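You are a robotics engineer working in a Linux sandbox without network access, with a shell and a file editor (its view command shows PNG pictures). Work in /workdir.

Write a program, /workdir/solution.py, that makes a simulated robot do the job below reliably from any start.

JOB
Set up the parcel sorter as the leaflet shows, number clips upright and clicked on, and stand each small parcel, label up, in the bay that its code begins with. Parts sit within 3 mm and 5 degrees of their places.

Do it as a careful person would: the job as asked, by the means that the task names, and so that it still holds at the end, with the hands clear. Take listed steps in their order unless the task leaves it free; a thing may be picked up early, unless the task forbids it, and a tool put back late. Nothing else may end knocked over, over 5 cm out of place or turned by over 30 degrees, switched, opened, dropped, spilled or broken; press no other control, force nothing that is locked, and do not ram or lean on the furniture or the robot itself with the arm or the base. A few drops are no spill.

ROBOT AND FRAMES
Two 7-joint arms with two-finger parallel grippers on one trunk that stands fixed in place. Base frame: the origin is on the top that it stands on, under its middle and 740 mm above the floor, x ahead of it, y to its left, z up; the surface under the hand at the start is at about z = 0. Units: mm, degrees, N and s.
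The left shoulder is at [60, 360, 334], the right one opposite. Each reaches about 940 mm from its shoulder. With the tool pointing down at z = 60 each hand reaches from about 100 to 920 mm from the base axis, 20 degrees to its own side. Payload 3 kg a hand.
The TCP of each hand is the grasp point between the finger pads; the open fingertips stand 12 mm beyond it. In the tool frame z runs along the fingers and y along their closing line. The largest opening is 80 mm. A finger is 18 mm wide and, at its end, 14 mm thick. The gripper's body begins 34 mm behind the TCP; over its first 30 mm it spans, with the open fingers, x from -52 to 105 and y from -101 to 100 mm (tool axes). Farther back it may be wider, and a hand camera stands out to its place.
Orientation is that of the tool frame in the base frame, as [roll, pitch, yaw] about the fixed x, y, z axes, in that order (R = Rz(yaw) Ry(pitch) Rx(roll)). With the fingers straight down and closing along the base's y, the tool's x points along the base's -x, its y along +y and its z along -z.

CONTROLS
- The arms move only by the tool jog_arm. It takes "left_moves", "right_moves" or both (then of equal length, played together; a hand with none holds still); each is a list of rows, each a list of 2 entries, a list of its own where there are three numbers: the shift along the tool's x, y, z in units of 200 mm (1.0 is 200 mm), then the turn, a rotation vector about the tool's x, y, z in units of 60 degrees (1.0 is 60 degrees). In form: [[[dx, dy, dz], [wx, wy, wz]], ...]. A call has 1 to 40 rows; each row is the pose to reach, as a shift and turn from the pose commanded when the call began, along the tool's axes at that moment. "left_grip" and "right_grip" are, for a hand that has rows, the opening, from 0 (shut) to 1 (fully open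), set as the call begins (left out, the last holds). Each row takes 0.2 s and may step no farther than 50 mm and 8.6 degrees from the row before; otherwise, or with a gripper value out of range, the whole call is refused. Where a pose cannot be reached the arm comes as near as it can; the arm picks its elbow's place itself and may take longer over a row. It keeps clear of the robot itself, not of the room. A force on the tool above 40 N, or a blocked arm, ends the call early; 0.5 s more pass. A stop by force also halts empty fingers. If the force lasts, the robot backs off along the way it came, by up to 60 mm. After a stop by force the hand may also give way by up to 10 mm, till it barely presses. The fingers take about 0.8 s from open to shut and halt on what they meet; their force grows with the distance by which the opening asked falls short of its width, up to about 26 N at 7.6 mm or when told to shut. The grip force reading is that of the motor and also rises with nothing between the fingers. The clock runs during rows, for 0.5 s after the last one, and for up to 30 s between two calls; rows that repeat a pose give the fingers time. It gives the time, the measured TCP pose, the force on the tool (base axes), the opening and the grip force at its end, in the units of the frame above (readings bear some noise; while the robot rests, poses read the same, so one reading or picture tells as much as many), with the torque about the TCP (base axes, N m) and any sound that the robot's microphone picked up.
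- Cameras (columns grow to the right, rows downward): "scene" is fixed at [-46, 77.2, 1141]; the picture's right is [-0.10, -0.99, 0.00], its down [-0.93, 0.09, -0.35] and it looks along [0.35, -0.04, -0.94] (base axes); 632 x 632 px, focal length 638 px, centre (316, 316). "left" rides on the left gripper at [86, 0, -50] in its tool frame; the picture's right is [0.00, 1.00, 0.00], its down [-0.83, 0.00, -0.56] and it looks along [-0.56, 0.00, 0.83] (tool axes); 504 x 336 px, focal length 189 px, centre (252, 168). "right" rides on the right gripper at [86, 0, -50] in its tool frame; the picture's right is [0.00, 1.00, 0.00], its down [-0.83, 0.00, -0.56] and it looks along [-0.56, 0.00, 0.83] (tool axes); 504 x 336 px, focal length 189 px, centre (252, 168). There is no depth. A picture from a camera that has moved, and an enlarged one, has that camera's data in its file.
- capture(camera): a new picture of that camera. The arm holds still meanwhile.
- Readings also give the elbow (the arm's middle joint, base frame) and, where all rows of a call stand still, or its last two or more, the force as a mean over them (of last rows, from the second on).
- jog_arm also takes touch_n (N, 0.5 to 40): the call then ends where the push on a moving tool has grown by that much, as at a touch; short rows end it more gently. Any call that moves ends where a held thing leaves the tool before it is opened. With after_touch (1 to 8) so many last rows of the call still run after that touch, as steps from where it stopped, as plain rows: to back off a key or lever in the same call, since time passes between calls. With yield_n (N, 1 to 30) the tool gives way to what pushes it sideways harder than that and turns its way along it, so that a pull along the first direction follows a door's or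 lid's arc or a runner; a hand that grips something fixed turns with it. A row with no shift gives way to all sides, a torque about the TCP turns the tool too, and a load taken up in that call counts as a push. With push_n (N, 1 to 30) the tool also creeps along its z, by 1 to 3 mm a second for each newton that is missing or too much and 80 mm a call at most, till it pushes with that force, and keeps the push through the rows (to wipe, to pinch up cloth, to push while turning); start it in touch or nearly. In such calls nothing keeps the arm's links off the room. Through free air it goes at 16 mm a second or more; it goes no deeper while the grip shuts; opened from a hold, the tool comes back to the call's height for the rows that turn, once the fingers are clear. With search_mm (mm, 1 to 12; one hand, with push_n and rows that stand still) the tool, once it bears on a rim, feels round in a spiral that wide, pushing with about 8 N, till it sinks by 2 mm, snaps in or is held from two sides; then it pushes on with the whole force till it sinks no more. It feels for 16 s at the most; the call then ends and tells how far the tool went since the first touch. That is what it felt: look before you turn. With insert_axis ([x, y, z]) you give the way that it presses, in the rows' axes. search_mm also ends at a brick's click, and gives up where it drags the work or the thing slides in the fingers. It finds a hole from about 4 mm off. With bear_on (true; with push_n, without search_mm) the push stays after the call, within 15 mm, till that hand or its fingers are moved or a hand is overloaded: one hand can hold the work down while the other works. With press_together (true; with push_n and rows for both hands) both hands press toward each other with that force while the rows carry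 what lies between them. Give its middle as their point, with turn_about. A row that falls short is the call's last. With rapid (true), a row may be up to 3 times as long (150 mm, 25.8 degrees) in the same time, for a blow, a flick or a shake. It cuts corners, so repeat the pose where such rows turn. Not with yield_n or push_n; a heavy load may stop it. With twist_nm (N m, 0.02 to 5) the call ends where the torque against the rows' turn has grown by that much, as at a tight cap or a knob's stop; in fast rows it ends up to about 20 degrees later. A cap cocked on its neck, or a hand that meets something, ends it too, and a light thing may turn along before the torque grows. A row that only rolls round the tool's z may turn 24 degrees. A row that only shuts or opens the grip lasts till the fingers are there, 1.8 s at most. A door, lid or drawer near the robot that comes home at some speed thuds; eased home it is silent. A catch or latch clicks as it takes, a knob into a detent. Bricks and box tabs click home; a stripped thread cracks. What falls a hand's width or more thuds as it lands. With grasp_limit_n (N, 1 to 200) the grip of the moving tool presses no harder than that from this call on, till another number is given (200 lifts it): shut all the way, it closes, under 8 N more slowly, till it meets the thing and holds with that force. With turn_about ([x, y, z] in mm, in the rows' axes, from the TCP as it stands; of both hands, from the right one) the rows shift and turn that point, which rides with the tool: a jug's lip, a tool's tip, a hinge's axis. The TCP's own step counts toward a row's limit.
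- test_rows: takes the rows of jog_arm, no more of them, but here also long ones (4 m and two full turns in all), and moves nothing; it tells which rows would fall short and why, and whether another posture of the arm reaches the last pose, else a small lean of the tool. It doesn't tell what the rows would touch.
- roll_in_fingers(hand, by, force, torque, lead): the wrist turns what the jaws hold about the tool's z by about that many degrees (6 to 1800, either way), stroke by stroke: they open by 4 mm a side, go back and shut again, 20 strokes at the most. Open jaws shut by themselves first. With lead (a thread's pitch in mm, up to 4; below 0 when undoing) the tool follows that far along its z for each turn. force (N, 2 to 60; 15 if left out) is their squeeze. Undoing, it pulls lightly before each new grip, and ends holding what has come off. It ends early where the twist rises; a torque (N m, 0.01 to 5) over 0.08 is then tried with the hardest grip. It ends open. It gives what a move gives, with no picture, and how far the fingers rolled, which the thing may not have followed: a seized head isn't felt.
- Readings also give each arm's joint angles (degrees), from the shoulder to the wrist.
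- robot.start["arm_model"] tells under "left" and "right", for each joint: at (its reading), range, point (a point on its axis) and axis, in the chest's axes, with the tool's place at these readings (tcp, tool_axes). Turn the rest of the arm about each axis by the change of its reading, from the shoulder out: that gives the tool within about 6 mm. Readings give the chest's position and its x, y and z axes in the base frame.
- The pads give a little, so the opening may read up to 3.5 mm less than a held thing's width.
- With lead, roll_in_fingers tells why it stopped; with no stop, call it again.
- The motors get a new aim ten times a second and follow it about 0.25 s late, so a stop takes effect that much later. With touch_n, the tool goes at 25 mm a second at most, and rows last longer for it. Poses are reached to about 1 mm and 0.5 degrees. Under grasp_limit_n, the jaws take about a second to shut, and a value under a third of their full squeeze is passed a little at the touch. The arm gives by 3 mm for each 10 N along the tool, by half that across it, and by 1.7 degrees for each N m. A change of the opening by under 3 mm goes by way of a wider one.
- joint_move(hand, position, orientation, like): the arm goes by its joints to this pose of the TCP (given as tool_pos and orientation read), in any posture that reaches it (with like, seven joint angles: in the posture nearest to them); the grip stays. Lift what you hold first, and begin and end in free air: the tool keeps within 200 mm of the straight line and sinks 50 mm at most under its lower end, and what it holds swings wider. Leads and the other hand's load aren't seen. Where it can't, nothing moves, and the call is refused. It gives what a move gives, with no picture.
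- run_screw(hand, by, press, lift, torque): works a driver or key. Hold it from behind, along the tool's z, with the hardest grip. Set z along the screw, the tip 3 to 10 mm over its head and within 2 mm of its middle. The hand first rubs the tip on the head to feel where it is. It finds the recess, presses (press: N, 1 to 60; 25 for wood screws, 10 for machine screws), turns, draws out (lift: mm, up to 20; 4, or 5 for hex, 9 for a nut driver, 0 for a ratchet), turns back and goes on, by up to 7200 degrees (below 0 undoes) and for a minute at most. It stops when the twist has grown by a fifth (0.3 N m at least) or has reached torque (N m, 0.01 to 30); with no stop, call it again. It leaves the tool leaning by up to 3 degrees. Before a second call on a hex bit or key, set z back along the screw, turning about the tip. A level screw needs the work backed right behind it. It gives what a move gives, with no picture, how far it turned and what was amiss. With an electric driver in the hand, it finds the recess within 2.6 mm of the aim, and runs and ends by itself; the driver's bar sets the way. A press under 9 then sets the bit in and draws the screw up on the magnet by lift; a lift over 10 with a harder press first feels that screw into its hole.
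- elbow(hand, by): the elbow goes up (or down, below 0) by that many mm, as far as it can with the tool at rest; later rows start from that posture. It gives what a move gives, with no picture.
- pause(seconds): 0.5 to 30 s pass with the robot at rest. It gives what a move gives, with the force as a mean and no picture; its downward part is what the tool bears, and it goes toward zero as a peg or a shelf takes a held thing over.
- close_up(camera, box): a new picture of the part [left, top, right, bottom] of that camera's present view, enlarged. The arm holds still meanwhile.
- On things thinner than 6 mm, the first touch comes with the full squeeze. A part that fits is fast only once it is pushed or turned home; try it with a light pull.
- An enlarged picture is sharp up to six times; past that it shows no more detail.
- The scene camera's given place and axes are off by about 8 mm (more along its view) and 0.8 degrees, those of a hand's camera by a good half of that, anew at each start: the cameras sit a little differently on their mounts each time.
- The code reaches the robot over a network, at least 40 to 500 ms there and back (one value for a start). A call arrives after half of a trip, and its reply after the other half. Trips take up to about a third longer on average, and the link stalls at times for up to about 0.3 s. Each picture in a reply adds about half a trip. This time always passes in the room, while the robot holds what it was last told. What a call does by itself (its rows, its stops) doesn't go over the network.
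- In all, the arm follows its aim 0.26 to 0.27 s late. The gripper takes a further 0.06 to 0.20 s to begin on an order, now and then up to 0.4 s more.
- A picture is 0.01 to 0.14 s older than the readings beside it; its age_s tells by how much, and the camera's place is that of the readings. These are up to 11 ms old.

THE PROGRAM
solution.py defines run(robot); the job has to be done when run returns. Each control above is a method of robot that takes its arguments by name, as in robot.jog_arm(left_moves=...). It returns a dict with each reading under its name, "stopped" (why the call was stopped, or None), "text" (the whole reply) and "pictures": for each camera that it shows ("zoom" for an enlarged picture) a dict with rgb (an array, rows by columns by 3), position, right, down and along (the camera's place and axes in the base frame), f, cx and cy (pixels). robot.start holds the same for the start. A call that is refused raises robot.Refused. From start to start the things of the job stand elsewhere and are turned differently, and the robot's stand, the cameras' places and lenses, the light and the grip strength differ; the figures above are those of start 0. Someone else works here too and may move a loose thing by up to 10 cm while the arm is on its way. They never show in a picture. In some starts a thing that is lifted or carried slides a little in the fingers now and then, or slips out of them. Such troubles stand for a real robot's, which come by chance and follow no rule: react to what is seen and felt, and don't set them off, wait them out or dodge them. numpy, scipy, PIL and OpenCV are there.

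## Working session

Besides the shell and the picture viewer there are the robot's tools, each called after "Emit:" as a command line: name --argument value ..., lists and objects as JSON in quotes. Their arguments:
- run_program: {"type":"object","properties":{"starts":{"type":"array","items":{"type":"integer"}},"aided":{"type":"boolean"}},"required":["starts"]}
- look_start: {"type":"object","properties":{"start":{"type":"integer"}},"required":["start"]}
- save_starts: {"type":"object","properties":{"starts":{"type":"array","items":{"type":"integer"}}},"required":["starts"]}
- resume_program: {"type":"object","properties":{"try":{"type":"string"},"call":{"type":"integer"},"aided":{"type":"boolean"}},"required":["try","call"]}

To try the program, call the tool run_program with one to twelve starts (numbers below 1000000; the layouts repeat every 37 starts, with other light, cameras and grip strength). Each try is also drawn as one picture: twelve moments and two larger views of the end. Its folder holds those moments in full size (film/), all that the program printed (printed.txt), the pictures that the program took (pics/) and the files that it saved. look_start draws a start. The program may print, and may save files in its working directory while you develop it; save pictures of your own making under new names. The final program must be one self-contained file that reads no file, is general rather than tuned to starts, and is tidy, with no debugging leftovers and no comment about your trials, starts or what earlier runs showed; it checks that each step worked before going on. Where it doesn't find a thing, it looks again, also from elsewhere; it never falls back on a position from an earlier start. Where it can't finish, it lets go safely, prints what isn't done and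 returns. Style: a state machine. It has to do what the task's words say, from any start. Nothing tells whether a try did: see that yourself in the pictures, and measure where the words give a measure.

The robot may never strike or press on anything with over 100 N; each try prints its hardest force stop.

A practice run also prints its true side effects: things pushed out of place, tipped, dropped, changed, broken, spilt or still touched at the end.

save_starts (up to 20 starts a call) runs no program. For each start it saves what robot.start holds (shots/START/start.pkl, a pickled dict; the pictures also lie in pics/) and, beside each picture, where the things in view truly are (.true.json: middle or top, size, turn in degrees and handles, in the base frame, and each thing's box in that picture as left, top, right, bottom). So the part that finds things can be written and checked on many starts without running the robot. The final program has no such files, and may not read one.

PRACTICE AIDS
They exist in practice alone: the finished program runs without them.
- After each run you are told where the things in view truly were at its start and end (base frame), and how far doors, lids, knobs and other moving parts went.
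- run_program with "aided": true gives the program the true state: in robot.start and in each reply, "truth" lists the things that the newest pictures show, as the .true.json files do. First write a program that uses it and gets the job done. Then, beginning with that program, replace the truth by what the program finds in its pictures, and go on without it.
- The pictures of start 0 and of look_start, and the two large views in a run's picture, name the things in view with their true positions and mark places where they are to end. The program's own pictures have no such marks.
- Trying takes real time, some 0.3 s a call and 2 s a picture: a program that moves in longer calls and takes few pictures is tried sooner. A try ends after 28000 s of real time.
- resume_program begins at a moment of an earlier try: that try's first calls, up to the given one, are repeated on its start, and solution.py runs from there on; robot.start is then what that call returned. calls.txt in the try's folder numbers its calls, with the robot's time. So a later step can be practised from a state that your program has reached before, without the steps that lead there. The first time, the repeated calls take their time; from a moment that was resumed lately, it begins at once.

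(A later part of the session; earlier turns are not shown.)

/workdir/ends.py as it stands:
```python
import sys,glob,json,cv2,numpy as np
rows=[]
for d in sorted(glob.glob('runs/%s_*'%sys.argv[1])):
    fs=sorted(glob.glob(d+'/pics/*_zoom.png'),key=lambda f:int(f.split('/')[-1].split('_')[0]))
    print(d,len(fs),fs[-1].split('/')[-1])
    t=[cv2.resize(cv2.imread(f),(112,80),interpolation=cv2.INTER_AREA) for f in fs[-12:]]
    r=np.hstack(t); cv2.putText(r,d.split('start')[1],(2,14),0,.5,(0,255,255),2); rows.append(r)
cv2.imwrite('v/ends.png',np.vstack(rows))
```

View /workdir/v/ends_all.png

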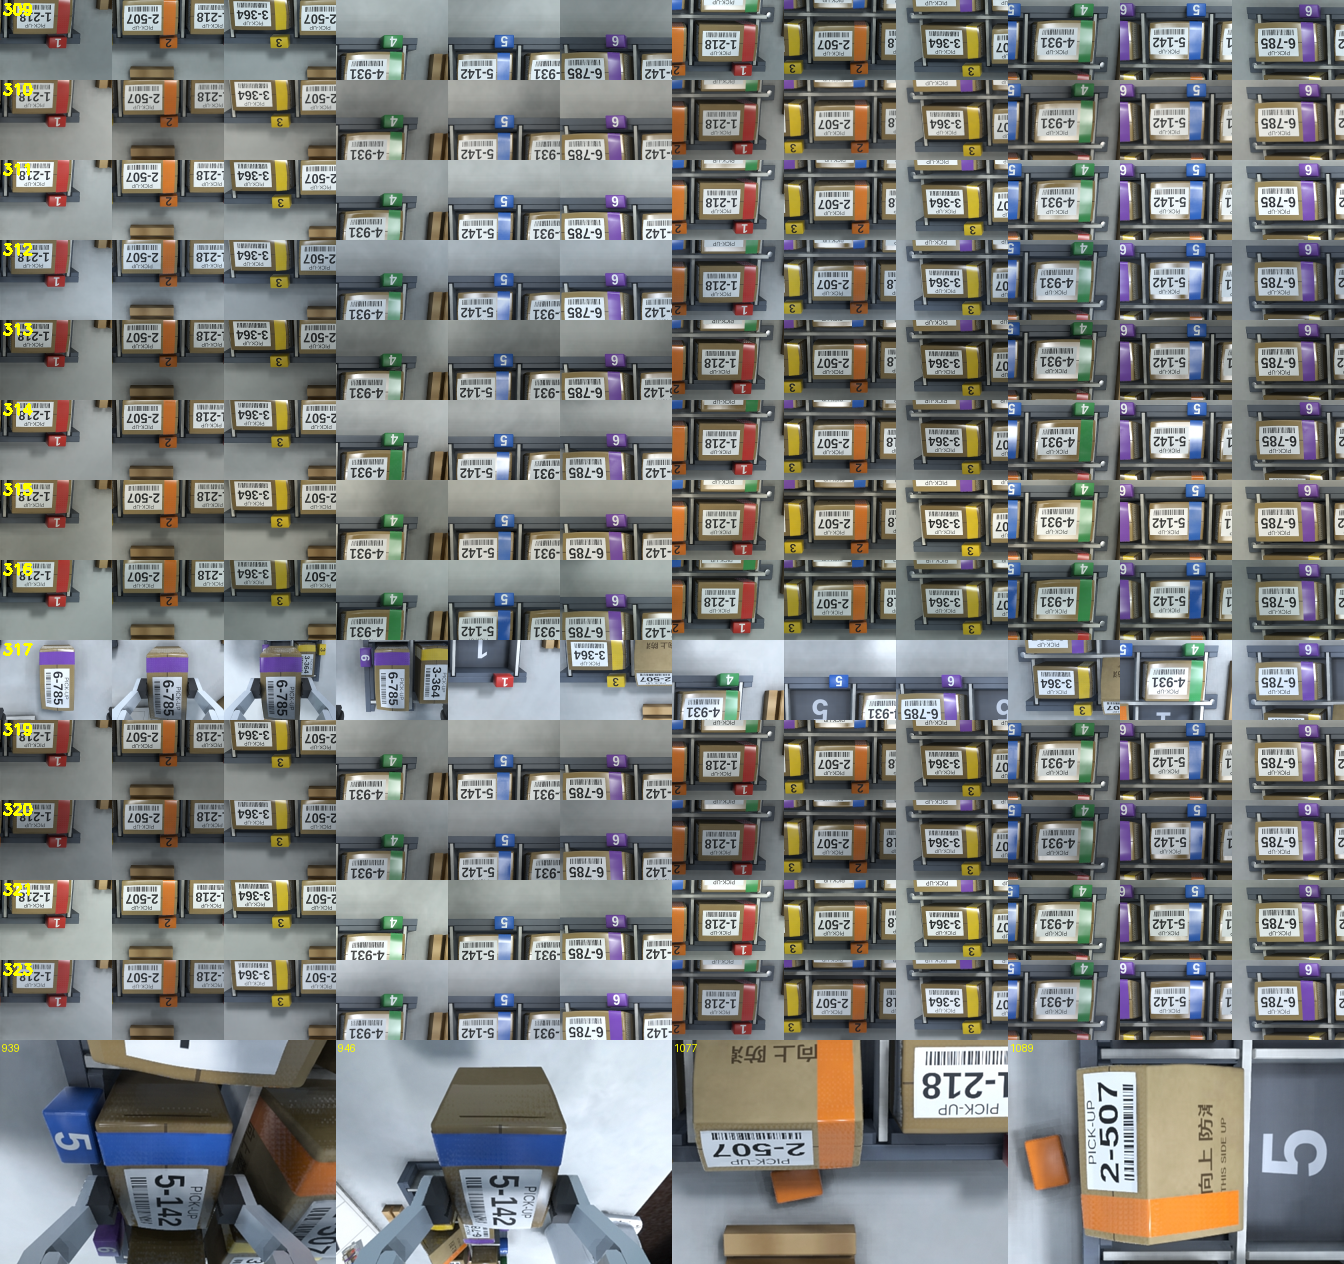

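Emit:
run_program --starts '[324,325,326]'

```text
start 324: the program ran to its end; ended at 849 s after 632 calls; force stops 0; side effects: none; picture: runs/064_start324/film.png
truly, at the start (base frame, mm): short divider middle [296.0, 202.0, 22.0], turned 0.0 degrees; short divider middle [296.0, 164.0, 22.0], turned 0.0 degrees; short divider middle [296.0, 126.0, 22.0], turned 0.0 degrees; short divider middle [296.0, 88.0, 22.0], turned 0.0 degrees; long divider middle [466.0, -145.0, 22.0], turned -90.0 degrees; small parcel middle [397.0, -495.0, 31.0], turned -60.0 degrees; small parcel middle [527.0, -492.0, 36.0], turned -19.0 degrees; small parcel middle [250.0, -399.0, 28.0], turned -40.0 degrees; small parcel middle [413.0, -368.0, 34.0], turned -179.0 degrees; small parcel middle [422.0, -219.0, 29.0], turned 90.0 degrees; small parcel middle [110.0, -476.0, 38.0], turned -157.0 degrees; number clip middle [504.0, -76.0, 10.0], turned 161.0 degrees; number clip middle [447.0, 205.0, 10.0], turned -53.0 degrees; number clip middle [148.0, -70.0, 10.0], turned 0.0 degrees; number clip middle [481.0, 73.0, 10.0], turned -108.0 degrees; number clip middle [546.0, 258.0, 10.0], turned -43.0 degrees
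truly, at the end (base frame, mm): short divider middle [312.0, -303.0, 24.0], turned 0.0 degrees; short divider middle [312.0, -198.0, 24.0], turned 0.0 degrees; short divider middle [311.0, -93.0, 24.0], turned 0.0 degrees; short divider middle [311.0, 12.0, 24.0], turned 0.0 degrees; long divider middle [312.0, -146.0, 24.0], turned -90.0 degrees; small parcel middle [348.0, -40.0, 37.0], turned -90.0 degrees; small parcel middle [348.0, -144.0, 42.0], turned -90.0 degrees; small parcel middle [347.0, -250.0, 34.0], turned -90.0 degrees; small parcel middle [275.0, -41.0, 40.0], turned -90.0 degrees; small parcel middle [274.0, -145.0, 35.0], turned -90.0 degrees; small parcel middle [276.0, -251.0, 44.0], turned -90.0 degrees; number clip middle [388.0, -12.0, 52.0], turned -90.0 degrees; number clip middle [388.0, -117.0, 52.0], turned -90.0 degrees; number clip middle [388.0, -222.0, 52.0], turned -89.0 degrees; number clip middle [234.0, -12.0, 52.0], turned -90.0 degrees; number clip middle [234.0, -117.0, 52.0], turned -90.0 degrees

start 325: the program ran to its end; ended at 932 s after 659 calls; force stops 0; side effects: none; picture: runs/064_start325/film.png
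truly, at the start (base frame, mm): short divider middle [296.0, 402.0, 22.0], turned 0.0 degrees; short divider middle [296.0, 364.0, 22.0], turned 0.0 degrees; short divider middle [296.0, 326.0, 22.0], turned 0.0 degrees; short divider middle [296.0, 288.0, 22.0], turned 0.0 degrees; long divider middle [466.0, 55.0, 22.0], turned -90.0 degrees; small parcel middle [415.0, -451.0, 31.0], turned -137.0 degrees; small parcel middle [426.0, -307.0, 36.0], turned 76.0 degrees; small parcel middle [168.0, -119.0, 28.0], turned -85.0 degrees; small parcel middle [521.0, -285.0, 34.0], turned -57.0 degrees; small parcel middle [389.0, -189.0, 29.0], turned -79.0 degrees; small parcel middle [240.0, -257.0, 38.0], turned 111.0 degrees; number clip middle [114.0, 204.0, 10.0], turned 150.0 degrees; number clip middle [405.0, 261.0, 10.0], turned -27.0 degrees; number clip middle [408.0, 390.0, 10.0], turned -15.0 degrees; number clip middle [453.0, 317.0, 10.0], turned 1.0 degrees; number clip middle [547.0, 326.0, 10.0], turned -100.0 degrees
truly, at the end (base frame, mm): short divider middle [310.0, -102.0, 24.0], turned 0.0 degrees; short divider middle [310.0, 3.0, 24.0], turned 0.0 degrees; short divider middle [310.0, 108.0, 24.0], turned 0.0 degrees; short divider middle [310.0, 213.0, 24.0], turned 0.0 degrees; long divider middle [311.0, 56.0, 24.0], turned -90.0 degrees; small parcel middle [347.0, 161.0, 37.0], turned -90.0 degrees; small parcel middle [348.0, 55.0, 42.0], turned -90.0 degrees; small parcel middle [347.0, -51.0, 34.0], turned -90.0 degrees; small parcel middle [276.0, 161.0, 40.0], turned -90.0 degrees; small parcel middle [275.0, 56.0, 35.0], turned -90.0 degrees; small parcel middle [276.0, -51.0, 44.0], turned -90.0 degrees; number clip middle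 [388.0, 188.0, 52.0], turned -90.0 degrees; number clip middle [388.0, 83.0, 52.0], turned -90.0 degrees; number clip middle [388.0, -22.0, 52.0], turned -90.0 degrees; number clip middle [234.0, 188.0, 52.0], turned -90.0 degrees; number clip middle [234.0, 83.0, 52.0], turned -90.0 degrees

start 326: the program ran to its end; ended at 1313 s after 908 calls; force stops 0; side effects: none; picture: runs/064_start326/film.png
truly, at the start (base frame, mm): short divider middle [246.0, 402.0, 22.0], turned 0.0 degrees; short divider middle [246.0, 364.0, 22.0], turned 0.0 degrees; short divider middle [246.0, 326.0, 22.0], turned 0.0 degrees; short divider middle [246.0, 288.0, 22.0], turned 0.0 degrees; long divider middle [416.0, 55.0, 22.0], turned -90.0 degrees; small parcel middle [5.0, -234.0, 31.0], turned -177.0 degrees; small parcel middle [431.0, -227.0, 36.0], turned 130.0 degrees; small parcel middle [32.0, -133.0, 28.0], turned -3.0 degrees; small parcel middle [433.0, -367.0, 34.0], turned 63.0 degrees; small parcel middle [317.0, -194.0, 29.0], turned 19.0 degrees; small parcel middle [232.0, -380.0, 38.0], turned -67.0 degrees; number clip middle [622.0, 380.0, 10.0], turned 40.0 degrees; number clip middle [135.0, 170.0, 10.0], turned 102.0 degrees; number clip middle [381.0, 283.0, 10.0], turned -173.0 degrees; number clip middle [437.0, 328.0, 10.0], turned 22.0 degrees; number clip middle [392.0, 384.0, 10.0], turned 92.0 degrees
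truly, at the end (base frame, mm): short divider middle [261.0, -102.0, 24.0], turned -180.0 degrees; short divider middle [261.0, 3.0, 24.0], turned -180.0 degrees; short divider middle [261.0, 108.0, 24.0], turned 0.0 degrees; short divider middle [261.0, 213.0, 24.0], turned 0.0 degrees; long divider middle [261.0, 56.0, 24.0], turned -90.0 degrees; small parcel middle [297.0, 160.0, 37.0], turned -90.0 degrees; small parcel middle [298.0, 54.0, 42.0], turned -90.0 degrees; small parcel middle [296.0, -50.0, 34.0], turned -90.0 degrees; small parcel middle [226.0, 159.0, 40.0], turned -90.0 degrees; small parcel middle [224.0, 56.0, 35.0], turned -90.0 degrees; small parcel middle [225.0, -50.0, 44.0], turned -90.0 degrees; number clip middle [338.0, 188.0, 52.0], turned -90.0 degrees; number clip middle [338.0, 83.0, 52.0], turned -90.0 degrees; number clip middle [338.0, -22.0, 52.0], turned -90.0 degrees; number clip middle [184.0, 188.0, 52.0], turned -90.0 degrees; number clip middle [184.0, 83.0, 52.0], turned -90.0 degrees
Setback: short divider 3 does not go into its place.
```

```bash
cd /workdir && python ends.py 064 >/dev/null; cmp solution.py runs/064_start326/solution.py && cmp solution.py good_060.py && echo unchanged; for p in "slipped" "did not shut" "met something" "does not go into" "does not sit"; do echo "$p: $(cat runs/06[0-4]_start*/printed.txt | grep -c "$p")"; done
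```

```text
unchanged
slipped: 20
did not shut: 12
met something: 4
does not go into: 6
does not sit: 6
```

View /workdir/v/ends.png

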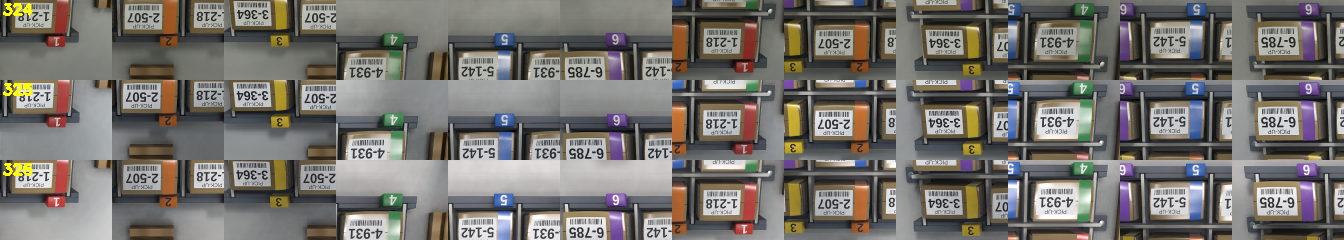

